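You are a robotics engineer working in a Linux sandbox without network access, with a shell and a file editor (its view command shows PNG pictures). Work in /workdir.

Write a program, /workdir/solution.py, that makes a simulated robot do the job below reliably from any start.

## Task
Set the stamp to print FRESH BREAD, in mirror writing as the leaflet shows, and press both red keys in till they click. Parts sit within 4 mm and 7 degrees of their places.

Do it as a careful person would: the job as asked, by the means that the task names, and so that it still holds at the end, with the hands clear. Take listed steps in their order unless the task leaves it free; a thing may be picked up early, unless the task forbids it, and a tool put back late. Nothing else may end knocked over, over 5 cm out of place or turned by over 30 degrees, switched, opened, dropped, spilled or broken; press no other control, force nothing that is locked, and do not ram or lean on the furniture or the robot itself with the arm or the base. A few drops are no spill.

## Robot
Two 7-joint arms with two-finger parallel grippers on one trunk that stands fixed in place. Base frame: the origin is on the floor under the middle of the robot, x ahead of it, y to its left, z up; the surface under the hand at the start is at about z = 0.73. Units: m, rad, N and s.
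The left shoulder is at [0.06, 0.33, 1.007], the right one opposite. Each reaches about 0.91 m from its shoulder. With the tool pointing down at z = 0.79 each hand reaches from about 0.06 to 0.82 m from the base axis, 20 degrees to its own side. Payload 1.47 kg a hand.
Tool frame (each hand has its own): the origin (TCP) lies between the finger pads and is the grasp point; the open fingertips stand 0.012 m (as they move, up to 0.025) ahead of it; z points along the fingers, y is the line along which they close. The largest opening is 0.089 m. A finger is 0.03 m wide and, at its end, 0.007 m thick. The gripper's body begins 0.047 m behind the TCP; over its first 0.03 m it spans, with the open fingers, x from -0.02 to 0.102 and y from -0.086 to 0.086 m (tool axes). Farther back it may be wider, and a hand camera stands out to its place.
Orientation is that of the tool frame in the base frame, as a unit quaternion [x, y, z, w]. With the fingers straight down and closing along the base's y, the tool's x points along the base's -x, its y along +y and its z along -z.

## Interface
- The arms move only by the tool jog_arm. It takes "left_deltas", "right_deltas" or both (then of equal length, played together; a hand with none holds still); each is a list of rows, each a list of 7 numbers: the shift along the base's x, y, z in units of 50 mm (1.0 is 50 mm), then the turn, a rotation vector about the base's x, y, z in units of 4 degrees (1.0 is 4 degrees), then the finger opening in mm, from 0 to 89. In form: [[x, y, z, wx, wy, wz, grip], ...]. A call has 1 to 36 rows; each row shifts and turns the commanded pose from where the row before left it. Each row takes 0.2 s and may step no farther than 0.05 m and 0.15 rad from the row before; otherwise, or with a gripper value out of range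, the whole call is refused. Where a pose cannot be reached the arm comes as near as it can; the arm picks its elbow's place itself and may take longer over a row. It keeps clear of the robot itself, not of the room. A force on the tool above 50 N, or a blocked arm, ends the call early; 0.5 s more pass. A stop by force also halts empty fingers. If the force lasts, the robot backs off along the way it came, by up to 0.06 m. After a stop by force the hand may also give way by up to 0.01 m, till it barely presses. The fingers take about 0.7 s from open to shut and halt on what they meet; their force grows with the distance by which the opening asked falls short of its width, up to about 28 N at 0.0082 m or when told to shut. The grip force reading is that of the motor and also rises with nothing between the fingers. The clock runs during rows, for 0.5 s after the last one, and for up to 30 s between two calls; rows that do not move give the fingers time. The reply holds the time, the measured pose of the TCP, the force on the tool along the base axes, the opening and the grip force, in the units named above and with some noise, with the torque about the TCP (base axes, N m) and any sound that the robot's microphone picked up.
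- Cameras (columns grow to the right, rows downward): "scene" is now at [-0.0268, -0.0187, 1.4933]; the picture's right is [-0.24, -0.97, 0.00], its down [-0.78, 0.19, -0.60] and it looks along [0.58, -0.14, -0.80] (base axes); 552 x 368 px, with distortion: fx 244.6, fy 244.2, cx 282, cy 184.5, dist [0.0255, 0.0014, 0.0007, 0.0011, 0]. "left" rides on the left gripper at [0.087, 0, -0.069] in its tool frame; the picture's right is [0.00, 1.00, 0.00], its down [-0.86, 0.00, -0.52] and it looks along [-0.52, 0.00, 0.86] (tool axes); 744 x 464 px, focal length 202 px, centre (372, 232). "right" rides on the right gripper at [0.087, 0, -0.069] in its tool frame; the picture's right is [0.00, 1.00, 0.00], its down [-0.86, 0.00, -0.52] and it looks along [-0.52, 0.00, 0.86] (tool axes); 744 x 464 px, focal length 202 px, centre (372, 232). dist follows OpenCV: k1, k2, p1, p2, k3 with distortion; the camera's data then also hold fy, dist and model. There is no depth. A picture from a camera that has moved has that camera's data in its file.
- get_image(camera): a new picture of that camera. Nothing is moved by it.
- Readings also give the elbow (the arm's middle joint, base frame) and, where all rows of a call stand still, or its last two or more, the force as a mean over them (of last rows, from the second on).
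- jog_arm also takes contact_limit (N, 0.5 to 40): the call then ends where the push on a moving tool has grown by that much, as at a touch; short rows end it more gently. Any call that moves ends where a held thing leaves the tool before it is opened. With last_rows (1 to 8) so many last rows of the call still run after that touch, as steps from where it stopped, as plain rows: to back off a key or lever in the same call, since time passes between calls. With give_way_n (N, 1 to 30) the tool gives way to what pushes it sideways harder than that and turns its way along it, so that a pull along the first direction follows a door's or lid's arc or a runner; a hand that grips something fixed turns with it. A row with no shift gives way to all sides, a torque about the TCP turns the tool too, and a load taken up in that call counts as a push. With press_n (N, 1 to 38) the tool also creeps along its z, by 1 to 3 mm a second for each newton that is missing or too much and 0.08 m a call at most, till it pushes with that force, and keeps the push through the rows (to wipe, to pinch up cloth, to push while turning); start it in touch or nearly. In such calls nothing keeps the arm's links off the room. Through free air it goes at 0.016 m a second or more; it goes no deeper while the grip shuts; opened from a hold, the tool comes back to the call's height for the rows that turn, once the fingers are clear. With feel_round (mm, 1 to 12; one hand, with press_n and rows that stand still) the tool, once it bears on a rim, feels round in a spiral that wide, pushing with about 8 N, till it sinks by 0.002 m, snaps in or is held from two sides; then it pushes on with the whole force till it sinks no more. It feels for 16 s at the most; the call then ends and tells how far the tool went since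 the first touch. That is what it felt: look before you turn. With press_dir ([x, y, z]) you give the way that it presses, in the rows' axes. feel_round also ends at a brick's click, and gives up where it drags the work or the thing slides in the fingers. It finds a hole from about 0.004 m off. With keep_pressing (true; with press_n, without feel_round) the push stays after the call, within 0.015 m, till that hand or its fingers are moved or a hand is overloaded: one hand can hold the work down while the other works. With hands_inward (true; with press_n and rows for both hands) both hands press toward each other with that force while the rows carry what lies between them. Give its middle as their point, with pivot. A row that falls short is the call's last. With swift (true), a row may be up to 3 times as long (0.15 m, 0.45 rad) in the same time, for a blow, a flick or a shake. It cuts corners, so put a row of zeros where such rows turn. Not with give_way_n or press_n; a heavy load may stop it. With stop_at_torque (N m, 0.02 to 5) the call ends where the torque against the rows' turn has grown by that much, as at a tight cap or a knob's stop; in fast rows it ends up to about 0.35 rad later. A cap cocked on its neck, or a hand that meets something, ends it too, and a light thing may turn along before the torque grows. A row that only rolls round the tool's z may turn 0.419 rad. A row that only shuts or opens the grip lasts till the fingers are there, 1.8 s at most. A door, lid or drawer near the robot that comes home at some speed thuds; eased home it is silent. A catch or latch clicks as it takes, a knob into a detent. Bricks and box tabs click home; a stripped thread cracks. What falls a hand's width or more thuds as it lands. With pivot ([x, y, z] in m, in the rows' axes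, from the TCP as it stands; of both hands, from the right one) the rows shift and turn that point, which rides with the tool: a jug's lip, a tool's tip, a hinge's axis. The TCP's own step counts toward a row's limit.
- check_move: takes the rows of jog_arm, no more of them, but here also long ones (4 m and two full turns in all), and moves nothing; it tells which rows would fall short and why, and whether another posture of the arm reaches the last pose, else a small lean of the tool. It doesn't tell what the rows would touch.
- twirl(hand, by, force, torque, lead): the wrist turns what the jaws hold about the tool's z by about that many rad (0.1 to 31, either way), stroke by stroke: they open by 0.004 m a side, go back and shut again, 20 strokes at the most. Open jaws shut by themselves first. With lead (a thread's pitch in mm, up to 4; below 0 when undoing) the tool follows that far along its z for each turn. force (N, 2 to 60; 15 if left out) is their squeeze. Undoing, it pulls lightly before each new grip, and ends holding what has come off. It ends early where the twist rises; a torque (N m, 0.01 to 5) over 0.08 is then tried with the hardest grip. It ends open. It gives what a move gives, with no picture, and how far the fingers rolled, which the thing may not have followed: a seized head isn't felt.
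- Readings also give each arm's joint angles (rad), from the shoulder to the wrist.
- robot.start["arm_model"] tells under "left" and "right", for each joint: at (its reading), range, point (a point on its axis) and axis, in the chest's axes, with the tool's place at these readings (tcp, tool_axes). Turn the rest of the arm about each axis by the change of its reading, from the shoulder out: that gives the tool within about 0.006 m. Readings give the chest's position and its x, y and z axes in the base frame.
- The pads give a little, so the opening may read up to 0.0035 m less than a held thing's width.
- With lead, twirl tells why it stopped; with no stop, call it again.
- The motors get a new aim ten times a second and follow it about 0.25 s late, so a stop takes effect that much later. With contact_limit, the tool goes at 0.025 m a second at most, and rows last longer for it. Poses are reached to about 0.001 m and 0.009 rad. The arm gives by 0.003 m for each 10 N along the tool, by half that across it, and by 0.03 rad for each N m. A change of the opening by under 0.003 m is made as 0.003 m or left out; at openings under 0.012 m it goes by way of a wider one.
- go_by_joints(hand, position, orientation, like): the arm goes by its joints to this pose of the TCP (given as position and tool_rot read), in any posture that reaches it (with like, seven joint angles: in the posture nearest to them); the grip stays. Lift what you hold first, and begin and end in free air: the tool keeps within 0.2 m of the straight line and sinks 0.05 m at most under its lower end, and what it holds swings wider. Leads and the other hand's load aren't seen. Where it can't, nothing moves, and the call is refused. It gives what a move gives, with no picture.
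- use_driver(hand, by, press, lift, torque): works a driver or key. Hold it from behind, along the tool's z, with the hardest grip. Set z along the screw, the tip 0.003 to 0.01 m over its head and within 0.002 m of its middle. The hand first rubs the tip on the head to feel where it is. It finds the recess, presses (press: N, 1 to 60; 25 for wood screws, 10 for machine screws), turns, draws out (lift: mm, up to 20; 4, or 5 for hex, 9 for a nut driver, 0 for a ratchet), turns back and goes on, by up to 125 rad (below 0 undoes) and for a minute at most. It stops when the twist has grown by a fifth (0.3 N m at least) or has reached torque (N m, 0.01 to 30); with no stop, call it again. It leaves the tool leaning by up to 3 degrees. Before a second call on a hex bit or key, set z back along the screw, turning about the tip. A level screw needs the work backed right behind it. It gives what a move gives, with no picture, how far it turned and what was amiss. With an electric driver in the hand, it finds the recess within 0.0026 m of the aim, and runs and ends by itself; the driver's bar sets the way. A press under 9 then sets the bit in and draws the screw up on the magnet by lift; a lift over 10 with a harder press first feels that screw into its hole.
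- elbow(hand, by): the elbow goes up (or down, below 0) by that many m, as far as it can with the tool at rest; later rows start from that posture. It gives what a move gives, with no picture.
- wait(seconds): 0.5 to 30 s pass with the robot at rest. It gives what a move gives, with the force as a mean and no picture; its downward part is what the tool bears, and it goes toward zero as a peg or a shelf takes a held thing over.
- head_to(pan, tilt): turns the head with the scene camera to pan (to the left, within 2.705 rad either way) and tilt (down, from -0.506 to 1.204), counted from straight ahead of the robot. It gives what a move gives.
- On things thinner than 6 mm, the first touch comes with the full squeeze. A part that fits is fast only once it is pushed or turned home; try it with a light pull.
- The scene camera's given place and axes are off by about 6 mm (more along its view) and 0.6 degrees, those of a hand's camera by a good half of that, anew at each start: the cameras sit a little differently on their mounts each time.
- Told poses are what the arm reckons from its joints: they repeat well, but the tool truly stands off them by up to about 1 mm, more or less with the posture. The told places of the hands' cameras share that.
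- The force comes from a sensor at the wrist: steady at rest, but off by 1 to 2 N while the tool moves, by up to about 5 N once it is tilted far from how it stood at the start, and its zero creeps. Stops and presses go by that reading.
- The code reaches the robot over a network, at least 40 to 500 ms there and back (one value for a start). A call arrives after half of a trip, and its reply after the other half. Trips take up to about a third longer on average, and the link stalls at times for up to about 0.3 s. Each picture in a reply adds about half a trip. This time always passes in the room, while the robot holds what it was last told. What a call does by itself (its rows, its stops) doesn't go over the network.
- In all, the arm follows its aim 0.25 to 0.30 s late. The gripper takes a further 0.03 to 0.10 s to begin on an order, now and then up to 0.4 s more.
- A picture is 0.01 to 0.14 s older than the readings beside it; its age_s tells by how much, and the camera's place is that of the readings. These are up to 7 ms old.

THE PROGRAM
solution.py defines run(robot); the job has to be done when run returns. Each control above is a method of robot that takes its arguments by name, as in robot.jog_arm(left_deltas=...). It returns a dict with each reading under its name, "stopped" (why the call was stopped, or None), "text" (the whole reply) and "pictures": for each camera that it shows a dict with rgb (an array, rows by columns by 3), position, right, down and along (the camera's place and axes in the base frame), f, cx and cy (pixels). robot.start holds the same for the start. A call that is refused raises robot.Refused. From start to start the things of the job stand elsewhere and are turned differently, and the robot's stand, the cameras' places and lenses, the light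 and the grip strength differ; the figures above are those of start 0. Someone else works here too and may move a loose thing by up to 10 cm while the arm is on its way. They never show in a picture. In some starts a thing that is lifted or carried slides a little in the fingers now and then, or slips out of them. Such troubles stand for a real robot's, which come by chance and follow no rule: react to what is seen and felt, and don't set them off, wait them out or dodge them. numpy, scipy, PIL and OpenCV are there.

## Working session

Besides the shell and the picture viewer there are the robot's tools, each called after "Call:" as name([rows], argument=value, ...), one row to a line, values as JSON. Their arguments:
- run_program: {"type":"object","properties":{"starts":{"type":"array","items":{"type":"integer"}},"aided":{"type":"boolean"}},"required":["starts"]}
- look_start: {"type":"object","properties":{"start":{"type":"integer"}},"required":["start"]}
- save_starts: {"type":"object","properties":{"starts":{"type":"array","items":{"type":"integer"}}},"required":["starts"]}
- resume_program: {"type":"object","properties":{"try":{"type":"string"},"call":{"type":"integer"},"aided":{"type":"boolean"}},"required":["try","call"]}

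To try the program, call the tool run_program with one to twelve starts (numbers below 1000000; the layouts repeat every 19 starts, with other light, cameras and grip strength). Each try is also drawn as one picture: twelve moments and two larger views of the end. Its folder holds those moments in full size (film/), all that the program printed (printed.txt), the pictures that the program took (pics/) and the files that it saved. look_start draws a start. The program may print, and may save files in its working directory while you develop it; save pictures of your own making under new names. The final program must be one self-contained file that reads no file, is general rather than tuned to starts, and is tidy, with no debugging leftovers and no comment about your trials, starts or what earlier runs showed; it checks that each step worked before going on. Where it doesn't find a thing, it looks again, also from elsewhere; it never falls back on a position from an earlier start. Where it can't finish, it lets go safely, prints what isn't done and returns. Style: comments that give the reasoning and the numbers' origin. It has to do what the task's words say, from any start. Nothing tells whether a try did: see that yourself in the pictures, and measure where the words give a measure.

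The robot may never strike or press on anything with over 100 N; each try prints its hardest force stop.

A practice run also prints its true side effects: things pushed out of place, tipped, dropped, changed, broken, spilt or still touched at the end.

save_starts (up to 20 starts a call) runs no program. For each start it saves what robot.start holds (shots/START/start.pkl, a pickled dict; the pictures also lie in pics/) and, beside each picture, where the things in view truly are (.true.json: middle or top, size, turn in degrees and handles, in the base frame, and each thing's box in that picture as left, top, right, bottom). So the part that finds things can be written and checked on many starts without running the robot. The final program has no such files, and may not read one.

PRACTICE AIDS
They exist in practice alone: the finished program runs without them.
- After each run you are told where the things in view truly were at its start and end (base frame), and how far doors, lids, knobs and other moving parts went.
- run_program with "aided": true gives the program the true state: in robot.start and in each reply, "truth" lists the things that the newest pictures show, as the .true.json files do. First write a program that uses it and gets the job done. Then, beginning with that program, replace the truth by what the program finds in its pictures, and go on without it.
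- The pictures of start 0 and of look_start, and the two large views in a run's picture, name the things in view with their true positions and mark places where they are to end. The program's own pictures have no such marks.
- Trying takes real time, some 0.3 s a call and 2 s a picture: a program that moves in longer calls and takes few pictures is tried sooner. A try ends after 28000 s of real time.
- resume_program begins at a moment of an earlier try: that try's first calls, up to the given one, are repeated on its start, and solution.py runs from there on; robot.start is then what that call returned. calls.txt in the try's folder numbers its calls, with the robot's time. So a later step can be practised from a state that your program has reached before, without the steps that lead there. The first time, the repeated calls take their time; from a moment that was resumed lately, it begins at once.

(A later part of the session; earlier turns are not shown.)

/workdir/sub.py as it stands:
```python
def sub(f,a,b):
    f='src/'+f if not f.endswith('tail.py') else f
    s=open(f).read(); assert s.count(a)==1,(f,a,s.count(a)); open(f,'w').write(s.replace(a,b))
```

```bash
cd /workdir && ls && grep -n "self.tool\b\|\.tool\b" src/*.py; cat build.py; cat mk.sh
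```

```text
build.py
cam.py
collect.py
data.py
debug_tail.py
dev.py
dev_old.py
ev.sh
fing.pkl
fing.py
fing2.py
fing3.pkl
fing3.py
fit0.py
fit1.py
gl0.py
gl1.py
gl2.py
glyph.pkl
gr.py
h.pkl
he.pkl
he0.npy
head.py
ik.py
induce.py
induce2.py
kin.py
mk.sh
mont.py
o1.txt
pics
room.py
runs
sh.py
shots
sil.py
solution.py
src
src_014
src_018
start0
sub.py
t1.py
t10.py
t11.py
t12.py
t13.py
t14.py
t15.py
t16.py
t17.py
t18.py
t19.py
t2.py
t20.py
t21.py
t22.py
t23.py
t24.py
t25.py
t26.py
t27.py
t28.py
t29.py
t3.py
t4.py
t5.py
t6.py
t7.py
t8.py
t9.py
truth_all.txt
tv.py
v
x_ins.py
src/b_vision.py:99:        self.camera, self.tool, self.pose = camera, tool, tool @ camera.mount
import glob,sys
open('solution.py' if len(sys.argv)<2 else sys.argv[1],'w').write(''.join(open(f).read() for f in sorted(glob.glob('src/?_*.py'))))
#!/bin/bash
cd /workdir && python3 build.py && cat debug_tail.py >> solution.py && python3 -c "import ast;ast.parse(open('solution.py').read())"
```

```bash
cd /workdir && grep -n "view\.tool\|\.tool\b" src/*.py debug_tail.py; sed -n 90,110p src/b_vision.py; wc -l src/?_*.py
```

```text
src/b_vision.py:99:        self.camera, self.tool, self.pose = camera, tool, tool @ camera.mount
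    rise = ndimage.gaussian_filter1d(rise, 4, axis=1, mode='nearest')
    best = offsets[rise.argmax(1)]
    return pixels + best[:, None] * normals, (rise.max(1) > 5) & (np.abs(best) < reach)


class View:
    """One picture, with the camera's pose and the colour features that tell the things apart."""

    def __init__(self, camera, picture, tool, opening):
        self.camera, self.tool, self.pose = camera, tool, tool @ camera.mount
        self.eye = self.pose[:3, 3]
        self.rgb = blurred(picture['rgb'].astype(np.float32) * camera.balance, 0.7)
        red, green, blue = cv2.split(self.rgb)
        total = red + green + blue + 15
        self.light = red - 0.6 * blue       # blue letters against their blocks, even in shade
        self.warmth = red - blue            # wood and red against the grey rails and table
        self.blueness = (blue - np.maximum(red, green)) / total
        self.redness = np.minimum(red - 2 * green + blue, red - blue) / total
        # The blocks' wood is yellower than the stamp's brown.
        self.woodiness = np.minimum((red - blue) / total - 0.05,
                                    (2 * green - red - blue) / total + 0.025)
  214 src/a_base.py
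  502 src/b_vision.py
  124 src/c_arm.py
  221 src/d_room.py
  252 src/e_plan.py
  384 src/f_job.py
 1697 total
```

```bash
cd /workdir && cat src/a_base.py src/b_vision.py
```

```text
"""Set the word stamp to print FRESH BREAD and lock both rows with the red keys.

The hand cameras find the stamp, the letter blocks and the keys.  Each part is then carried to its
slot in the leaflet's order.  A part that no hand can take straight to its slot (too far, boxed in,
or lying on its side like the keys) is first set down, or stood up, on a free spot of the table.

Lengths are in metres, angles in degrees (joint angles in radians); a pose is a 4 x 4 matrix.
"""
import collections
import contextlib
import itertools

import cv2
import numpy as np
from scipy import ndimage, optimize
from scipy.spatial.transform import Rotation

MM = 1e-3
HANDS = ('left', 'right')
TABLE = 0.730                   # height of the table top, as the task gives it

# ---------------------------------------------------------------------------------------------
# The kit, measured in close pictures
# ---------------------------------------------------------------------------------------------
# The stamp's frame lies on the table under its middle, with x toward the red wall.
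STAMP_HALF = np.array([83, 56, 19]) * MM
FLOOR, RAIL = 26 * MM, 38 * MM  # heights of the channels' floor and of the rails and walls
ROW_END = 68.9 * MM             # the channels run from -ROW_END to the red wall at +ROW_END
ROW_HALF_WIDTH = 15.5 * MM
RED_WALL_BACK = 78.7 * MM
FRAME_HALF_WIDTH = 52 * MM
# The leaflet's view from above has the red wall on the right and FRESH in the upper row.  Each
# word starts at the key and runs leftward, and the letters stand upright toward +y.
ROWS = (('FRESH', 26 * MM), ('BREAD', -26 * MM))

# A part's frame lies in its middle, with the axes that it has once it sits in the stamp.
BLOCK_HALF = np.array([12, 15, 13.5]) * MM
KEY_HALF = np.array([8, 14.5, 12]) * MM
KEY_PROFILE = ((8, 12), (8, -4), (3.5, -12))        # half thickness and height, mm: a tapered nose
RELIEF = 1.5 * MM                                   # the letters stand this far out of the block
# Outlines of the mirrored letters from above, as x,y in tenths of a millimetre; holes follow '/'.
# N and P are spares, which are read so that they are left alone.
LETTERS = {
    'A': '-27,110 27,110 87,-110 40,-110 28,-80 -28,-80 -40,-110 -87,-110 / 0,33 16,-32 -16,-32',
    'B': '90,110 -45,110 -70,101 -83,82 -85,52 -76,25 -58,6 -82,-14 -90,-50 -85,-84 -68,-103 '
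         '-44,-110 90,-110 / 28,67 -16,67 -26,46 -16,23 28,23 / '
         '28,-21 -18,-21 -29,-43 -18,-64 28,-64',
    'D': '92,110 0,110 -40,104 -70,83 -88,45 -92,0 -88,-45 -70,-83 -40,-104 0,-110 92,-110 / '
         '26,62 0,62 -20,48 -27,0 -20,-48 0,-62 26,-62',
    'E': '90,110 -88,110 -88,64 20,64 20,24 -73,24 -73,-21 20,-21 20,-64 -90,-64 -90,-110 90,-110',
    'F': '91,110 -91,110 -91,63 18,63 18,16 -75,16 -75,-29 20,-29 20,-110 91,-110',
    'H': '92,110 35,110 35,29 -35,29 -35,110 -92,110 -92,-110 -35,-110 -35,-25 35,-25 35,-110 '
         '92,-110',
    'N': '92,110 40,110 -40,15 -40,110 -92,110 -92,-110 -40,-110 40,-15 40,-110 92,-110',
    'P': '94,110 -35,110 -66,100 -86,76 -94,40 -86,0 -68,-26 -42,-37 26,-38 26,-110 94,-110 / '
         '21,60 -3,60 -19,36 -3,10 21,10',
    'R': '88,110 -35,110 -65,101 -82,80 -87,45 -78,6 -55,-22 -88,-110 -30,-110 8,-35 30,-35 '
         '30,-110 88,-110 / 26,62 -10,62 -24,41 -10,19 26,19',
    'S': '0,112 -45,104 -72,85 -84,48 -36,43 -20,62 5,65 20,54 12,40 -55,18 -82,-10 -90,-45 '
         '-78,-84 -50,-105 0,-112 50,-104 78,-82 91,-40 38,-36 18,-61 -12,-63 -26,-50 -14,-33 '
         '50,-14 78,10 88,52 78,84 50,104',
}


# ---------------------------------------------------------------------------------------------
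# Geometry
# ---------------------------------------------------------------------------------------------
def rot(axis, angle):
    """Rotation matrices about 'x', 'y' or 'z' for angles in radians."""
    angle = np.asarray(angle, float)
    i, j = {'x': (1, 2), 'y': (2, 0), 'z': (0, 1)}[axis]
    matrix = np.zeros(angle.shape + (3, 3))
    matrix[..., 3 - i - j, 3 - i - j] = 1
    matrix[..., i, i] = matrix[..., j, j] = np.cos(angle)
    matrix[..., j, i] = np.sin(angle)
    matrix[..., i, j] = -np.sin(angle)
    return matrix


def make_pose(position=(0, 0, 0), axes=np.eye(3)):
    pose = np.eye(4)
    pose[:3, :3], pose[:3, 3] = axes, position
    return pose


def turned(axis, degrees):
    return make_pose(axes=rot(axis, np.radians(degrees)))


def raised(pose, height):
    return make_pose((0, 0, height)) @ pose


def inverse(pose):
    return make_pose(-pose[:3, 3] @ pose[:3, :3], pose[:3, :3].T)


def apply(pose, points):
    return np.asarray(points) @ pose[:3, :3].T + pose[:3, 3]


def nudged(pose, step):
    """The pose shifted by step[:3] millimetres and turned in place by step[3:6] degrees."""
    turn = cv2.Rodrigues(np.radians(step[3:6]))[0]
    return make_pose(pose[:3, 3] + np.multiply(step[:3], MM), turn @ pose[:3, :3])


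def distance(a, b):
    return np.linalg.norm(a[:3, 3] - b[:3, 3])


def angle_between(a, b):
    return np.degrees(np.arccos(np.clip((np.sum(a[:3, :3] * b[:3, :3]) - 1) / 2, -1, 1)))


def corners(low, high):
    return np.array(list(itertools.product(*zip(low, high))))


def skin(low, high, spacing):
    """Points all over the surface of a box."""
    ticks = [np.linspace(a, b, int(np.ceil((b - a) / spacing)) + 1) for a, b in zip(low, high)]
    points = np.array(list(itertools.product(*ticks)))
    return points[(np.isclose(points, low) | np.isclose(points, high)).any(1)]


def box_distance(points, pose, half):
    """How far points are outside a box; zero inside."""
    outside = np.maximum(np.abs((points - pose[:3, 3]) @ pose[:3, :3]) - half, 0)
    return np.linalg.norm(outside, axis=-1)


def best_step(misfit, spread, rounds=6):
    """The step with the least misfit(step), by Gauss-Newton with little weight on outliers.

    The misfits come in units of their noise; spread is the likely size of each number of the
    step, and 0 holds that number still.
    """
    spread = np.asarray(spread, float)
    free, step = np.flatnonzero(spread), np.zeros(len(spread))
    prior = spread[free] ** -2
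    for _ in range(rounds):
        miss = misfit(step)
        slope = np.stack([(misfit(step + 0.1 * unit) - miss) / 0.1
                          for unit in np.eye(len(step))[free]])
        weighted = slope / np.sqrt(1 + miss ** 2)
        step[free] -= np.linalg.solve(weighted @ slope.T + np.diag(prior),
                                      weighted @ miss + prior * step[free])
    return step


# The 24 ways to relabel the axes of a box.
BOX_TURNS = [make_pose(axes=np.round(axes)) for axes in Rotation.create_group('O').as_matrix()]
# One of them for each face that can be up.
UPS = list({tuple(turn[:3, 2]): turn for turn in BOX_TURNS}.values())


class Part:
    """A letter block (kind is its letter) or a key (kind is 'key')."""

    def __init__(self, kind, pose=None):
        self.kind, self.pose = kind, pose
        self.slot = None                # its pose in the stamp's frame, once it sits there
        self.locked = False             # a key that has clicked
        self.doubtful = False           # the pictures so far leave open which way it lies
        self.rough = False              # it has tumbled, and only its silhouette has been fitted
        if kind == 'key':
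            self.half = KEY_HALF
            self.corners = np.array([(sx * x * MM, sy * KEY_HALF[1], z * MM) for x, z in KEY_PROFILE
                                     for sx in (1, -1) for sy in (1, -1)])
        else:
            self.half = BLOCK_HALF
            self.corners = corners(-self.half, self.half)

    def resting(self, spot, turn, yaw):
        """Its pose on the table at that spot, with the z of a BOX_TURNS frame up."""
        height = np.abs(turn[:3, 2]) @ self.half
        return make_pose((*spot[:2], TABLE + height)) @ turned('z', yaw) @ turn.T

    def lift(self):
        """How far it is above the table."""
        return self.pose[2, 3] - np.abs(self.pose[2, :3]) @ self.half - TABLE

    def width(self, grasp):
        """Its width between the fingers for that pose of the tool in its frame."""
        return 2 * self.half[np.abs(grasp[:3, 1]).argmax()]


# ---------------------------------------------------------------------------------------------
# The hand's shape
# ---------------------------------------------------------------------------------------------
FINGER_HALF_WIDTH = 15 * MM


def fingertip(opening):
    """How far the fingertips stand ahead of the TCP; found by touching the table."""
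    return np.interp(opening / MM, (0, 24, 30, 36, 45, 60, 89),
                     (25.1, 25.5, 25.5, 24.8, 24.0, 21.5, 12.6)) * MM


def finger_boxes(opening):
    """Pads, shanks, knuckles and linkage as boxes (low, high) in the tool frame."""
    gap, tip = opening / 2 / MM, fingertip(opening) / MM
    boxes = [((-25, -55 - 0.7 * gap, -77), (25, 55 + 0.7 * gap, -47))]
    for inner, outer, back, front in ((gap, gap + 7, tip - 18, tip),
                                      (gap, gap + 13, tip - 42, tip - 18),
                                      (gap - 8, gap + 33, -47, tip - 38)):
        boxes += [((-15, inner, back), (15, outer, front)),
                  ((-15, -outer, back), (15, -inner, front))]
    return np.array(boxes) * MM


# The gripper's housing with the wrist, and the camera on its bracket; a little oversize.
BODY_BOXES = np.array([((-62, -58, -260), (42, 58, -75)), ((25, -45, -125), (105, 45, -55))]) * MM


# ---------------------------------------------------------------------------------------------
# Pictures
# ---------------------------------------------------------------------------------------------
# A hand camera in the tool frame as the task gives it; the columns are right, down and along.
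NOMINAL_MOUNT = make_pose((0.087, 0, -0.069), rot('y', np.radians(-31.14)) @ rot('z', np.pi / 2))
# Straight stretches of one open finger's outline (tool frame, mm), bright side on the left as
# the camera sees them.  The last three are the white housing's rim in front of the linkage.
FINGER_OUTLINE = np.array([
    (9.5, -44.0, 9.3, -9.6, -44.0, 9.2), (-13.1, -44.0, 7.8, -13.2, -44.0, -22.8),
    (15.6, -49.8, 9.6, 15.3, -45.7, 9.6), (16.8, -50.8, -4.0, 16.6, -50.8, 7.6),
    (9.1, -57.5, -24.2, 9.1, -57.4, -4.5), (9.0, -72.6, -44.3, 9.4, -63.5, -35.5),
    (7.2, -76.0, -53.5, 7.6, -76.4, -49.8), (25.2, -28.9, -47.8, 24.8, -33.2, -47.9),
    (24.9, -35.0, -48.2, 24.8, -38.4, -48.9), (24.8, -40.8, -49.6, 24.7, -43.2, -50.7),
]).reshape(-1, 2, 3) * MM


def sample(image, pixels):
    return ndimage.map_coordinates(image, (pixels[..., 1], pixels[..., 0]), order=1, mode='nearest')


def blurred(image, sigma):
    return cv2.GaussianBlur(image, (0, 0), sigma)


class Camera:
    """A hand camera: its lens, where it truly sits on the hand, and its colour cast."""

    def __init__(self, pictures):
        """Calibrate from pictures of the table taken with the fingers wide open."""
        self.focal = pictures[0]['f']
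        self.centre = np.array([pictures[0]['cx'], pictures[0]['cy']]) - 0.5
        stack = np.array([picture['rgb'] for picture in pictures], np.float32)
        # The grey table fills most of each picture, so the median gives the cast.
        middle = stack[:, 100:350:3, ::3]
        table = np.median(middle / (middle[..., 1:2] + 1), (0, 1, 2))
        self.balance = (table[1] / table).astype(np.float32)
        # The fingers are darker than all else: the brightest of the pictures leaves just them.
        self.mount, self.trusted = self.fit_mount(blurred(stack.mean(3).max(0), 0.7))

    def project(self, pose, points):
        local = (points - pose[:3, 3]) @ pose[:3, :3]
        return self.focal * local[..., :2] / np.maximum(local[..., 2:], 0.01) + self.centre

    def fit_mount(self, grey):
        """The mount is off by up to a centimetre, which the fingers' known outline reveals."""
        points, ahead = along(np.vstack([FINGER_OUTLINE, FINGER_OUTLINE[:, ::-1] * (1, -1, 1)]))

        def contrast(mount):
            pixels = self.project(mount, points)
            normals = left_normals(self.project(mount, ahead) - pixels)
            return np.sum(sample(grey, pixels + 3 * normals) - sample(grey, pixels - 3 * normals))

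        shifts = itertools.product(range(-8, 9, 2), range(-8, 9, 2), range(-16, 17, 2))
        mount = max((NOMINAL_MOUNT @ make_pose(np.array(shift) * MM) for shift in shifts),
                    key=contrast)
        for reach in (6, 3, 2):
            pixels = self.project(mount, points)
            normals = left_normals(self.project(mount, ahead) - pixels)
            edges, found = find_edges(grey, pixels, normals, reach)

            def misfit(step):
                # The seventh number is how much sharpening or blur has moved all edges outward.
                off = np.sum((self.project(nudged(mount, step), points) - edges) * normals, 1)
                return (off[found] + step[6]) / 0.3

            step = best_step(misfit, (4, 4, 4, 0.3, 0.3, 0.3, 0.3))
            mount = nudged(mount, step)
        return mount, np.sum(np.abs(misfit(step)) < 1.5) > 0.6 * len(points)


def along(segments, count=8):
    """Points along line segments, and for each another one slightly ahead."""
    start, run = segments[:, :1], segments[:, 1:] - segments[:, :1]
    share = np.linspace(0, 1, count)[:, None]
    return (start + run * share).reshape(-1, 3), (start + run * (share + 0.01)).reshape(-1, 3)


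def left_normals(tangents):
    normals = np.stack([tangents[:, 1], -tangents[:, 0]], 1)
    return normals / (np.linalg.norm(normals, axis=1, keepdims=True) + 1e-12)


def find_edges(image, pixels, normals, reach):
    """Where the image rises fastest within reach along each normal, and whether that is an edge."""
    offsets = np.arange(-reach, reach + 0.01, 0.125)
    line = pixels[:, None] + offsets[:, None] * normals[:, None]
    rise = sample(image, line + normals[:, None]) - sample(image, line - normals[:, None])
    rise = ndimage.gaussian_filter1d(rise, 4, axis=1, mode='nearest')
    best = offsets[rise.argmax(1)]
    return pixels + best[:, None] * normals, (rise.max(1) > 5) & (np.abs(best) < reach)


class View:
    """One picture, with the camera's pose and the colour features that tell the things apart."""

    def __init__(self, camera, picture, tool, opening):
        self.camera, self.tool, self.pose = camera, tool, tool @ camera.mount
        self.eye = self.pose[:3, 3]
        self.rgb = blurred(picture['rgb'].astype(np.float32) * camera.balance, 0.7)
        red, green, blue = cv2.split(self.rgb)
        total = red + green + blue + 15
        self.light = red - 0.6 * blue       # blue letters against their blocks, even in shade
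        self.warmth = red - blue            # wood and red against the grey rails and table
        self.blueness = (blue - np.maximum(red, green)) / total
        self.redness = np.minimum(red - 2 * green + blue, red - blue) / total
< truncated lines 322-425 >
... 4 * MM, (row - 79.5) / 4 * MM, FACE[0, 2]])


def read_letter(view, middle):
    """Which upright letter has its ink centred at that point of a view: (likeness, Part)."""
    yaws = np.arange(0, 360, 10)
    spins = rot('z', np.radians(yaws))
    guesses = []
    for letter, ink in INK.items():
        centre = ink_middle(letter)
        seen = sample(view.light, view.project(middle + (FACE - centre) @ spins.transpose(0, 2, 1)))
        look = standardised(-sample(blurred(ink, 5), FACE[:, :2] * 4 / MM + 79.5))
        likeness = standardised(seen) @ look / len(look)
        for i in np.flatnonzero(likeness == ndimage.maximum_filter1d(likeness, 3, mode='wrap')):
            guesses.append((likeness[i], letter, make_pose(middle - spins[i] @ centre, spins[i])))
    guesses.sort(key=lambda guess: -guess[0])
    fits = [(*fit_letter([view], letter, pose), letter)
            for rough, letter, pose in guesses[:5] if rough > 0.4]
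    likeness, pose, letter = max(fits, key=lambda fit: fit[0], default=(0, np.eye(4), ''))
    # Other blue things may look like a letter, but they don't lie on wood.
    on_wood = np.mean(sample(view.woodiness, view.project(apply(pose, FACE))) > 0) > 0.15
    return likeness * on_wood, Part(letter, pose)


def crossbar_offset(view, pose):
    """How far an H's crossbar is from the middle of its stems: +0.2 mm, or -0.2 mm upside down.

    The view must be along the crossbar, so that the relief shifts all edges alike.
    """
    def edge(xs, near):
        ys = near + np.sign(near) * np.linspace(-2.2, 2.2, 45)
        points = [[(x * MM, y * MM, FACE[0, 2]) for y in ys] for x in xs]
        rise = np.gradient(sample(view.light, view.project(apply(pose, points))).mean(0))
        return np.average(ys, weights=rise.clip(0) ** 2 + 1e-9) * MM

    bar, stems = (-1.5, -0.5, 0.5, 1.5), (-7.5, -6.5, -5.5, 5.5, 6.5, 7.5)
    return (edge(bar, 2.7) + edge(bar, -2.7) - edge(stems, 11) - edge(stems, -11)) / 2


# ---------------------------------------------------------------------------------------------
# Finding the table and the stamp
# ---------------------------------------------------------------------------------------------
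# The map covers all that the arms reach, in cells of 4 mm.
CELL = 4 * MM
MAP_ORIGIN = np.array([0.1, -0.9])
MAP = MAP_ORIGIN + CELL * np.moveaxis(np.mgrid[:270, :450], 0, -1)


def map_level(height):
    return np.dstack([MAP, np.full(MAP.shape[:2], height)])


def map_value(layer, points):
    cells = np.round((points[..., :2] - MAP_ORIGIN) / CELL).astype(int)
    return layer[cells[..., 0].clip(0, len(layer) - 1), cells[..., 1].clip(0, layer.shape[1] - 1)]


def bare_table(view):
    """The cells of the map in which this view shows bare table: wide, even and colourless."""
    grey = np.log(blurred(view.rgb.mean(2), 1.0) + 10)
    slope = np.hypot(*np.gradient(grey))
    colour = blurred(view.rgb, 1.0)
    tinted = np.ptp(colour, axis=2) > 0.22 * (colour.mean(2) + 10)
    even = (slope < 0.018) & ~tinted & (view.hand == 0)
    # Opening shuts narrow leaks through a faint edge, such as the leaflet's foot.
    even = cv2.morphologyEx(even.astype(np.uint8), cv2.MORPH_OPEN, np.ones((5, 5)))
    _, labels, stats, _ = cv2.connectedComponentsWithStats(even, connectivity=4)
    areas = stats[:, cv2.CC_STAT_AREA] * (np.arange(len(stats)) > 0)
    table = cv2.dilate((areas > 0.2 * areas.max())[labels].astype(np.uint8), np.ones((5, 5)))
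    cells = map_level(TABLE)
    return view.shows(cells) & (sample(table, view.project(cells)) > 0)


def find_stamp(views, possible):
    """The stamp's rough pose: where two brown channels between grey rails end at a red wall."""
    cells = map_level(TABLE + RAIL)
    warm, red, count = np.zeros((3,) + MAP.shape[:2], np.float32)
    for view in views:
        pixels, shown = view.project(cells), view.shows(cells)
        warm += shown * np.clip(sample(view.warmth, pixels) / 20, 0, 1)
        red += shown * np.clip(sample(view.redness, pixels) / 0.2, 0, 1)
        count += shown
    warm, red = warm / np.maximum(count, 1), red / np.maximum(count, 1)
    ticks = np.moveaxis(np.mgrid[-25:26, -25:26], 0, -1) * CELL
    best = (0, None)
    for yaw in range(0, 360, 4):
        x, y = np.moveaxis(ticks @ rot('z', np.radians(yaw))[:2, :2], -1, 0)
        framed = np.abs(y) < FRAME_HALF_WIDTH
        body = framed & (np.abs(x) < ROW_END)
        rows = body & (np.abs(np.abs(y) - ROWS[0][1]) < ROW_HALF_WIDTH)
        wall = framed & (x > ROW_END) & (x < RED_WALL_BACK)
        # Both must hold, so a place is as good as the weaker of the two contrasts.
        fit = np.minimum(*(cv2.filter2D(layer, -1, np.float32(on / on.sum() - off / off.sum()))
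                           for layer, on, off in ((warm, rows, body & ~rows), (red, wall, body))))
        fit *= possible
        if fit.max() > best[0]:
            spot = MAP.reshape(-1, 2)[fit.argmax()]
            best = (fit.max(), make_pose((*spot, TABLE)) @ turned('z', yaw))
    return best[1] if best[0] > 0.25 else None


def stamp_edges():
    """Edges of the grey rails' top faces, each with the grey on its left as seen from above."""
    edges = [((ROW_END, y - 0.003), (ROW_END, y + 0.003)) for y in (-0.047, 0, 0.047)]
    for _, y in ROWS:
        low, high = y - ROW_HALF_WIDTH, y + ROW_HALF_WIDTH
        edges.append(((-ROW_END, low + 0.003), (-ROW_END, high - 0.003)))
        for x in (-0.064, -0.02, 0.024):
            edges += [((x + 0.04, low), (x, low)), ((x, high), (x + 0.04, high))]
    return np.array([((*a, RAIL), (*b, RAIL)) for a, b in edges])


def fit_stamp(views, pose, seated, others, reaches=(4, 2, 2)):
    """Refine the stamp's pose on its seated letters and on the edges that no part hides.

    Returns the pose, or None if the pictures don't bear it out.
    """
    points, ahead = along(stamp_edges())
    bodies = ([apply(pose @ part.slot, part.corners) for part in seated]
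              + [apply(part.pose, part.corners) for part in others])
    masks = [view.hand | view.covered(bodies) for view in views]
    fits = [(part.slot, *fit_letter(views, part.kind, pose @ part.slot))
            for part in seated if part.kind != 'key']
    letters = [(slot, seen) for slot, likeness, seen in fits if likeness > 0.8]
    for reach in reaches:
        sights, expected = [], 0
        for view, mask in zip(views, masks):
            pixels = view.project(apply(pose, points))
            normals = left_normals(view.project(apply(pose, ahead)) - pixels)
            # Grey is far brighter in blue than the brown floor and the red wall are.
            edges, found = find_edges(view.rgb[..., 2], pixels, normals, reach)
            shown = view.shows(apply(pose, points), mask)
            expected += shown.sum()
            found &= shown
            sights.append((view, points[found], edges[found], normals[found]))

        def misfit(step):
            # Edges are good to 0.4 pixels; a block has more play along its row than across it.
            moved = nudged(pose, step)
            return np.concatenate(
                [np.sum((view.project(apply(moved, marks)) - edges) * normals, 1) / 0.4
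                 for view, marks, edges, normals in sights]
                + [(inverse(moved @ slot) @ seen)[:2, 3] / (0.8 * MM, 0.3 * MM)
                   for slot, seen in letters])

        step = best_step(misfit, (1, 1, 0, 0, 0, 0.5), rounds=4)
        agreeing = np.sum(np.abs(misfit(step)) < 3)
        pose = nudged(pose, step)
    return pose if len(letters) > 1 or agreeing >= max(12, 0.5 * expected) else None


# ---------------------------------------------------------------------------------------------
# Finding keys
# ---------------------------------------------------------------------------------------------
BEARINGS = rot('z', np.radians(np.arange(0, 360, 15)))[:, :2, 0]


def outline(view, feature, point):
    """How far the patch of feature > 0 at that point extends along each of the BEARINGS.

    Returns the extents and which of them the hand doesn't cut short, or None if there is no patch.
    """
    radius, zoom = int(40 * view.scale(point)) + 4, 3
    ticks = np.arange(-radius, radius, 1 / zoom)
    pixels = view.project(point) + np.dstack(np.meshgrid(ticks, ticks))
    labels, _ = ndimage.label(sample(feature, pixels) > 0)
    core = labels[np.linalg.norm(pixels - view.project(point), axis=2) < radius / 4]
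    if np.mean(core > 0) < 0.25:
        return None
    patch = labels == np.bincount(core[core > 0]).argmax()
    rim = pixels[patch & ~ndimage.binary_erosion(patch)]
    extents = rim @ BEARINGS.T
    return extents.max(0), sample(view.hand, rim[extents.argmax(0)]) == 0


def fit_outline(outlines, part, spread=ON_TABLE):
    """Refine a convex part's pose on (view, extents, usable) outlines: (misfit in pixels, pose)."""
    def misfit(step):
        # The seventh number is how much blur has swollen the patches.
        points = apply(nudged(part.pose, step), part.corners)
        return np.hstack([(view.project(points) @ BEARINGS.T - extents).max(0)[usable] + step[6]
                          for view, extents, usable in outlines]) / 0.5

    step = best_step(misfit, (*spread, 0.5))
    return np.mean(np.minimum(np.abs(misfit(step)) * 0.5, 3)), nudged(part.pose, step)


def red_outlines(views, point):
    views = [view for view in views if view.shows(point[None])[0] and view.steepness(point) > 0.4]
    found = [(view, outline(view, view.redness - 0.14, point)) for view in views]
    return [(view, *seen) for view, seen in found if seen is not None and seen[1].mean() > 0.3]


def read_key(views, middle):
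    """Try a key in every way that it can rest at that spot.  Returns (misfit in pixels, Part)."""
    key, outlines, fits = Part('key'), red_outlines(views, middle), []
    if not outlines:
        return np.inf, key
    # On its side, on its nose, on its head, on one end.
    for turn in (turned('y', 90), np.eye(4), turned('y', 180), turned('x', 90)):
        for yaw in range(0, 180 if abs(turn[2, 2]) > 0.5 else 360, 45):
            key.pose = key.resting(middle, turn, yaw)
            fits.append(fit_outline(outlines, key, (8, 8, 0, 0, 0, 30)))
    misfit, key.pose = min(fits, key=lambda fit: fit[0])
    rival = min(other for other, pose in fits if pose[:3, 2] @ key.pose[:3, 2] < 0.7)
    # The tapered nose shows only in a look along the key's length.
    key.doubtful = rival < 1.3 * misfit or all(
        abs(view.steepness(middle, key.pose[:3, 1])) < 0.4 for view, _, _ in outlines)
    return misfit, key


# ---------------------------------------------------------------------------------------------
# Finding a part that has tumbled
# ---------------------------------------------------------------------------------------------
STAMP_BODY = corners(STAMP_HALF * (-1, -1, 0), STAMP_HALF * (1, 1, 2))
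RED_WALL = corners((ROW_END, -FRAME_HALF_WIDTH, FLOOR), (RED_WALL_BACK, FRAME_HALF_WIDTH, RAIL))


class Votes:
    """How each pixel of some views votes on whether it shows a missing part."""

    def __init__(self, views, kind, stamp, others):
        self.views, self.kind = views, kind
        # The bodies of the known things, by whether they are red.
        known = {True: [apply(stamp, RED_WALL)], False: []}
        for part in others:
            known[part.kind == 'key'].append(apply(part.pose, part.corners))
        self.body, ink = [], []
        for view in views:
            if kind == 'key':
                vote = np.clip((view.redness - 0.14) / 0.04, -1, 1)
            else:
                # Closing joins ink and wood; opening drops the false seams at the stamp's edges.
                vote = np.maximum(view.woodiness - 0.008, view.blueness - 0.05) / 0.01
                vote = ndimage.grey_opening(ndimage.grey_closing(vote.clip(-1, 1), 3), 3)
            # A known thing may hide the part, and one of the same colour tells nothing at all.
            screened = view.covered(known[kind != 'key'] + [apply(stamp, STAMP_BODY)])
            telling = (view.hand | view.covered(known[kind == 'key'])) == 0
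            self.body.append(telling * np.where(screened, np.maximum(vote, -0.3), vote))
            # Ink covers nearly half of a letter's face, so such a face adds up to more than zero.
            ink.append(telling * np.where(view.blueness > 0.05, 2, -0.4))
        # With running sums along the rows, a walk round an outline adds up all the votes inside.
        self.body_sums, self.ink_sums = ([np.cumsum(vote, 1) - vote / 2 for vote in votes]
                                         for votes in (self.body, ink))

    def around(self, points):
        """The mean vote round each point, summed over the views."""
        return sum(view.shows(points) * sample(blurred(vote, 6), view.project(points))
                   for view, vote in zip(self.views, self.body))

    def peak(self, cells):
        """The point above these cells of the map that has the most votes round it."""
        points = np.vstack([map_level(TABLE + z * MM)[cells] for z in range(10, 71, 6)])
        return points[self.around(points).argmax()]

    def tally(self, part, pose):
        """The votes for a pose, in square millimetres for each view."""
        total = 0
        for view, body, ink in zip(self.views, self.body_sums, self.ink_sums):
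            pixels = view.project(apply(pose, part.corners)).astype(np.float32)
            votes = enclosed(body, pixels)
            if part.kind != 'key' and view.steepness(apply(pose, FACE[0]), pose[:3, 2]) > 0:
                votes += enclosed(ink, pixels[part.corners[:, 2] > 0])
            total += votes / view.scale(pose[:3, 3]) ** 2
        return total / len(self.views)

    def fit(self, part, pose, spread):
        """The nearby pose with the most votes: (votes, pose).  The spread is as for best_step."""
        strides = np.diag(spread)[np.nonzero(spread)]
        best = optimize.minimize(lambda step: -self.tally(part, nudged(pose, step @ strides)) / 300,
                                 np.zeros(len(strides)), options={'eps': 0.01, 'gtol': 0.01})
        return -300 * best.fun, nudged(pose, best.x @ strides)


def enclosed(sums, pixels):
    """The sum of the votes inside the pixels' convex hull, from the votes' running sums."""
    hull = cv2.convexHull(pixels)[:, 0]
    sides = np.roll(hull, -1, 0) - hull
    rim = hull[:, None] + sides[:, None] * np.linspace(0.05, 0.95, 10)[:, None]
    return sample(sums, rim).mean(1) @ sides[:, 1]


def read_stray(votes, middle):
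    """Try a part with each face up near that point.  Returns (votes, Part)."""
    part = Part(votes.kind)
    fits = [votes.fit(part, make_pose(middle) @ turned('z', yaw) @ up.T, (5, 5, 5, 0, 0, 15))
            for up in UPS for yaw in range(0, 360, 60)]
    score, part.pose = max(fits, key=lambda fit: fit[0])
    if part.lift() < 6 * MM:
        score, part.pose = votes.fit(part, raised(part.pose, -part.lift()), ON_TABLE)
    part.rough = True
    return score, part
```

```bash
cd /workdir && python3 - <<'E'
from sub import sub
sub('b_vision.py',"self.camera, self.tool, self.pose = camera, tool, tool @ camera.mount","self.camera, self.pose = camera, tool @ camera.mount")
E
python3 build.py && python3 -c "import solution" && sed -n 108,215p src/b_vision.py; cat src/c_arm.py
```

```text
        # The blocks' wood is yellower than the stamp's brown.
        self.woodiness = np.minimum((red - blue) / total - 0.05,
                                    (2 * green - red - blue) / total + 0.025)
        self.hand = self.covered([apply(tool, corners(*box)) for box in finger_boxes(opening)])

    def project(self, points):
        return self.camera.project(self.pose, points)

    def on_level(self, pixel, height):
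        """The point at that height which a pixel shows; None above the horizon."""
        ray = self.pose[:3, :3] @ (*(pixel - self.camera.centre) / self.camera.focal, 1)
        return self.eye + ray * (height - self.eye[2]) / ray[2] if ray[2] < -0.1 else None

    def covered(self, bodies):
        """Mask of the picture's rim and of convex bodies given by their corners, with a margin."""
        mask = np.ones(self.light.shape, np.uint8)
        mask[1:-1, 1:-1] = 0
        for body in bodies:
            if np.max((body - self.eye) @ self.pose[:3, 2]) > 0:
                hull = cv2.convexHull(np.round(self.project(body)).astype(np.int32))
                cv2.fillConvexPoly(mask, hull, 1)
        return cv2.dilate(mask, np.ones((5, 5)))

    def shows(self, points, mask=None):
        """Which points are in the picture and not behind the hand (or behind another mask)."""
        hidden = sample(self.hand if mask is None else mask, self.project(points))
        return (hidden == 0) & ((points - self.eye) @ self.pose[:3, 2] > 0.02)

    def scale(self, point):
        """Pixels to a millimetre at that point."""
        return self.camera.focal * MM / max((point - self.eye) @ self.pose[:3, 2], 0.02)

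    def steepness(self, point, normal=(0, 0, 1)):
        """1 for a look straight at a surface, 0 for a look along it."""
        return (self.eye - point) @ normal / np.linalg.norm(self.eye - point)

    def blobs(self, mask, height, least, most):
        """Middles, at that height, of the mask's patches that measure least to most mm squared."""
        _, _, stats, middles = cv2.connectedComponentsWithStats(mask.astype(np.uint8))
        for area, middle in zip(stats[1:, cv2.CC_STAT_AREA], middles[1:]):
            point = self.on_level(middle, height)
            if point is not None and least < area / self.scale(point) ** 2 < most:
                yield point


ON_TABLE = (5, 5, 0, 0, 0, 10)      # spread for best_step of a thing that can only slide and turn


# ---------------------------------------------------------------------------------------------
# Finding letters
# ---------------------------------------------------------------------------------------------
def draw_letter(outline):
    """The letter's ink on a canvas of 40 x 40 mm, four pixels to the millimetre, y downward."""
    rings = [np.array([pair.split(',') for pair in ring.split()], int) + 400
             for ring in outline.split('/')]
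    ink = cv2.fillPoly(np.zeros((800, 800), np.float32), [np.int32(ring) for ring in rings], 1)
    return cv2.resize(ink[200:600, 200:600], (160, 160), interpolation=cv2.INTER_AREA)


INK = {letter: draw_letter(outline) for letter, outline in LETTERS.items()}
# Points on a block's face, at half the height of the relief.
FACE = np.array([(x * MM, y * MM, BLOCK_HALF[2] - RELIEF / 2)
                 for x in np.linspace(-11, 11, 19) for y in np.linspace(-13.5, 13.5, 23)])


def standardised(values):
    values = values - values.mean(-1, keepdims=True)
    return values / (values.std(-1, keepdims=True) + 1e-6)


def letter_look(letter, pose, view):
    """The brightness to expect at the FACE points: from aside, the relief widens the strokes."""
    sight = apply(inverse(pose), view.eye) - FACE.mean(0)
    shift = np.round(sight[1::-1] / max(sight[2], 0.01) * RELIEF / 2 * 4 / MM).clip(-12, 12)
    ink = np.maximum(*(np.roll(INK[letter], sign * shift.astype(int), (0, 1)) for sign in (1, -1)))
    blur = max(0.6, 1.2 / view.scale(pose[:3, 3]))
    return standardised(-sample(blurred(ink, 4 * blur), FACE[:, :2] * 4 / MM + 79.5))


def fit_letter(views, letter, pose):
    """Refine an upright block's pose on its letter.  Returns the likeness (1 at best) and the pose.

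    The views disagree by a millimetre or two, so only the steepest one is used.
    """
    face = apply(pose, FACE)
    views = [view for view in views if view.shows(face).mean() > 0.6]
    if not views:
        return 0, pose
    view = max(views, key=lambda view: view.steepness(face.mean(0)) * view.shows(face).mean())
    shown = view.shows(face)
    look = standardised(letter_look(letter, pose, view)[shown])

    def misfit(step):
        pixels = view.project(apply(nudged(pose, step), FACE[shown]))
        return standardised(sample(view.light, pixels)) - look

    step = best_step(lambda step: misfit(step) / 0.5, ON_TABLE, rounds=8)
    return 1 - np.mean(misfit(step) ** 2) / 2, nudged(pose, step)


def ink_middle(letter):
    """The middle of a letter's ink in its block's frame."""
    row, column = ndimage.center_of_mass(INK[letter])
    return np.array([(column - 79.5) / 4 * MM, (row - 79.5) / 4 * MM, FACE[0, 2]])


def read_letter(view, middle):
    """Which upright letter has its ink centred at that point of a view: (likeness, Part)."""


# ---------------------------------------------------------------------------------------------
# The arms
# ---------------------------------------------------------------------------------------------
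# From robot.start['arm_model']: the joints turn about z, y, z, y, z, y, z in turn, and these
# links lead from the shoulder to the elbow, on to the wrist and on to the TCP.
UPPER_ARM, FOREARM, HAND_LINK = np.array([(52.5, 0, 293), (-77.5, 0, 342.5), (-76, 0, 246.8)]) * MM
# The joints' ranges less 0.12 rad, so that small corrections stay possible; the elbow is also
# kept bent, because a stretched arm can't follow straight lines.
JOINT_LOW = np.array([-2.93, -1.90, -2.93, 0.62, -2.93, -1.53, -2.93])
JOINT_HIGH = np.array([2.93, 1.93, 2.93, 3.03, 2.93, 2.98, 2.93])
WIDE = 89 * MM


class Dropped(Exception):
    """The held part has left the fingers."""


class Arm:
    """One arm: its kinematics, its newest readings and its basic moves."""

    def __init__(self, robot, hand):
        self.robot, self.hand = robot, hand
        self.side = 1 if hand == 'left' else -1
        self.shoulder = np.array([0.06, 0.33 * self.side, 1.007])
        self.signs = np.array([-self.side, 1] * 3 + [-self.side])
        self.camera = None
        self.grip = WIDE                # the opening asked for
        self.held = None                # the Part in the fingers
        self.grasp = None               # the tool's pose in the held part's frame
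        self.hold = 0                   # the opening when they took it
        self.clicks = 0                 # how many were heard during this arm's calls
        self.read(robot.start)

    def read(self, reply):
        axes = Rotation.from_quat(reply[self.hand + '_tool_rot']).as_matrix()
        self.pose = make_pose(reply[self.hand + '_position'], axes)
        self.joints = np.array(reply[self.hand + '_joint angles'])
        self.opening = reply[self.hand + '_opening']
        self.force = np.array(reply[self.hand + '_force'])
        self.clicks += 'snap' in reply['text']
        if self.held:
            self.held.pose = self.pose @ inverse(self.grasp)
            if 'left the tool' in reply['text'] or self.opening < self.hold - 8 * MM:
                raise Dropped

    def shape(self, joints):
        """The tool's poses, the elbow's places and the wrist's places for rows of joint angles."""
        angles = (joints * self.signs).T
        upper = rot('z', angles[0]) @ rot('y', angles[1]) @ rot('z', angles[2])
        fore = upper @ rot('y', angles[3])
        hand = fore @ rot('z', angles[4]) @ rot('y', angles[5])
        elbow = self.shoulder + upper @ UPPER_ARM
        wrist = elbow + fore @ FOREARM
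        tool = np.tile(np.eye(4), (len(joints), 1, 1))
        tool[:, :3, :3] = hand @ rot('z', angles[6] + np.pi)
        tool[:, :3, 3] = wrist + hand @ HAND_LINK
        return tool, elbow, wrist

    def postures(self, pose):
        """Rows of joint angles that reach a pose, one for each of many rolls of the forearm."""
        roll = np.radians(np.arange(-120, 121, 6.0))
        span = (pose[:3, 3] - self.shoulder) @ pose[:3, :3]
        across = np.hypot(span[0], span[1]) + 1e-9
        upper, fore = np.linalg.norm(UPPER_ARM), np.linalg.norm(FOREARM)
        straight = np.arctan2(UPPER_ARM[0], UPPER_ARM[2]) - np.arctan2(FOREARM[0], FOREARM[2])
        # The wrist lies off the tool's axis, so its place and the last joint depend on each other.
        swing = np.zeros_like(roll)
        for _ in range(8):
            wrist = rot('z', -swing) @ (-across, 0, span[2]) - HAND_LINK
            cosine = (np.sum(wrist ** 2, 1) - upper ** 2 - fore ** 2) / (2 * upper * fore)
            bend = straight + np.arccos(cosine.clip(-1, 1))
            chord = UPPER_ARM @ rot('y', bend) + FOREARM
            swing = np.arcsin((-chord[:, 0] * np.sin(roll) / across).clip(-1, 1))
        spin = -swing - np.arctan2(span[1], span[0])
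        pitch = (np.arctan2(chord[:, 0] * np.cos(roll), chord[:, 2])
                 - np.arctan2(wrist[:, 0], wrist[:, 2]))
        root = (pose[:3, :3] @ rot('z', -spin - np.pi) @ rot('y', -pitch) @ rot('z', -roll)
                @ rot('y', -bend))
        joints = np.concatenate([np.stack([
            np.arctan2(sign * root[:, 1, 2], sign * root[:, 0, 2]),
            sign * np.arccos(root[:, 2, 2].clip(-1, 1)),
            np.arctan2(sign * root[:, 2, 1], -sign * root[:, 2, 0]), bend, roll, pitch, spin], 1)
            for sign in (1, -1)])
        joints = ((joints + np.pi) % (2 * np.pi) - np.pi) * self.signs
        joints = joints[((joints > JOINT_LOW) & (joints < JOINT_HIGH)).all(1)]
        return joints[np.abs(self.shape(joints)[0] - pose).max((1, 2)) < 2 * MM]

    def jog(self, target, grip=None, **options):
        """Move the tool in a straight line, by at most 25 mm and 6 degrees a row."""
        self.grip = self.grip if grip is None else grip
        shift = target[:3, 3] - self.pose[:3, 3]
        turn = Rotation.from_matrix(target[:3, :3] @ self.pose[:3, :3].T).as_rotvec(degrees=True)
        count = 1 + int(max(np.linalg.norm(shift) / 0.025, np.linalg.norm(turn) / 6))
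        self.play([[*shift / 0.05 / count, *turn / 4 / count, self.grip / MM]] * count, **options)

    def set_grip(self, grip, **options):
        self.grip = grip
        self.play([[0] * 6 + [grip / MM]] * 2, **options)

    def play(self, rows, **options):
        rows = np.array(rows, float).tolist()
        self.read(self.robot.jog_arm(**{self.hand + '_deltas': rows}, **options))

    def swing_to(self, joints):
        """Go to a posture by the joints.  Returns whether the arm got there."""
        pose = self.shape(joints[None])[0][0]
        try:
            self.read(self.robot.go_by_joints(
                hand=self.hand, position=pose[:3, 3].tolist(), like=joints.tolist(),
                orientation=Rotation.from_matrix(pose[:3, :3]).as_quat().tolist()))
        except self.robot.Refused:
            return False
        return distance(self.pose, pose) < 5 * MM and angle_between(self.pose, pose) < 3

    def settle(self):
        """The arm follows its aim late, so it is still moving when a swing's call returns."""
        self.read(self.robot.wait(seconds=0.5))

    def snapshot(self):
        """A picture with the readings that belong to it."""
        picture = self.robot.get_image(camera=self.hand)['pictures'][self.hand]
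        return picture, self.pose, self.opening
```

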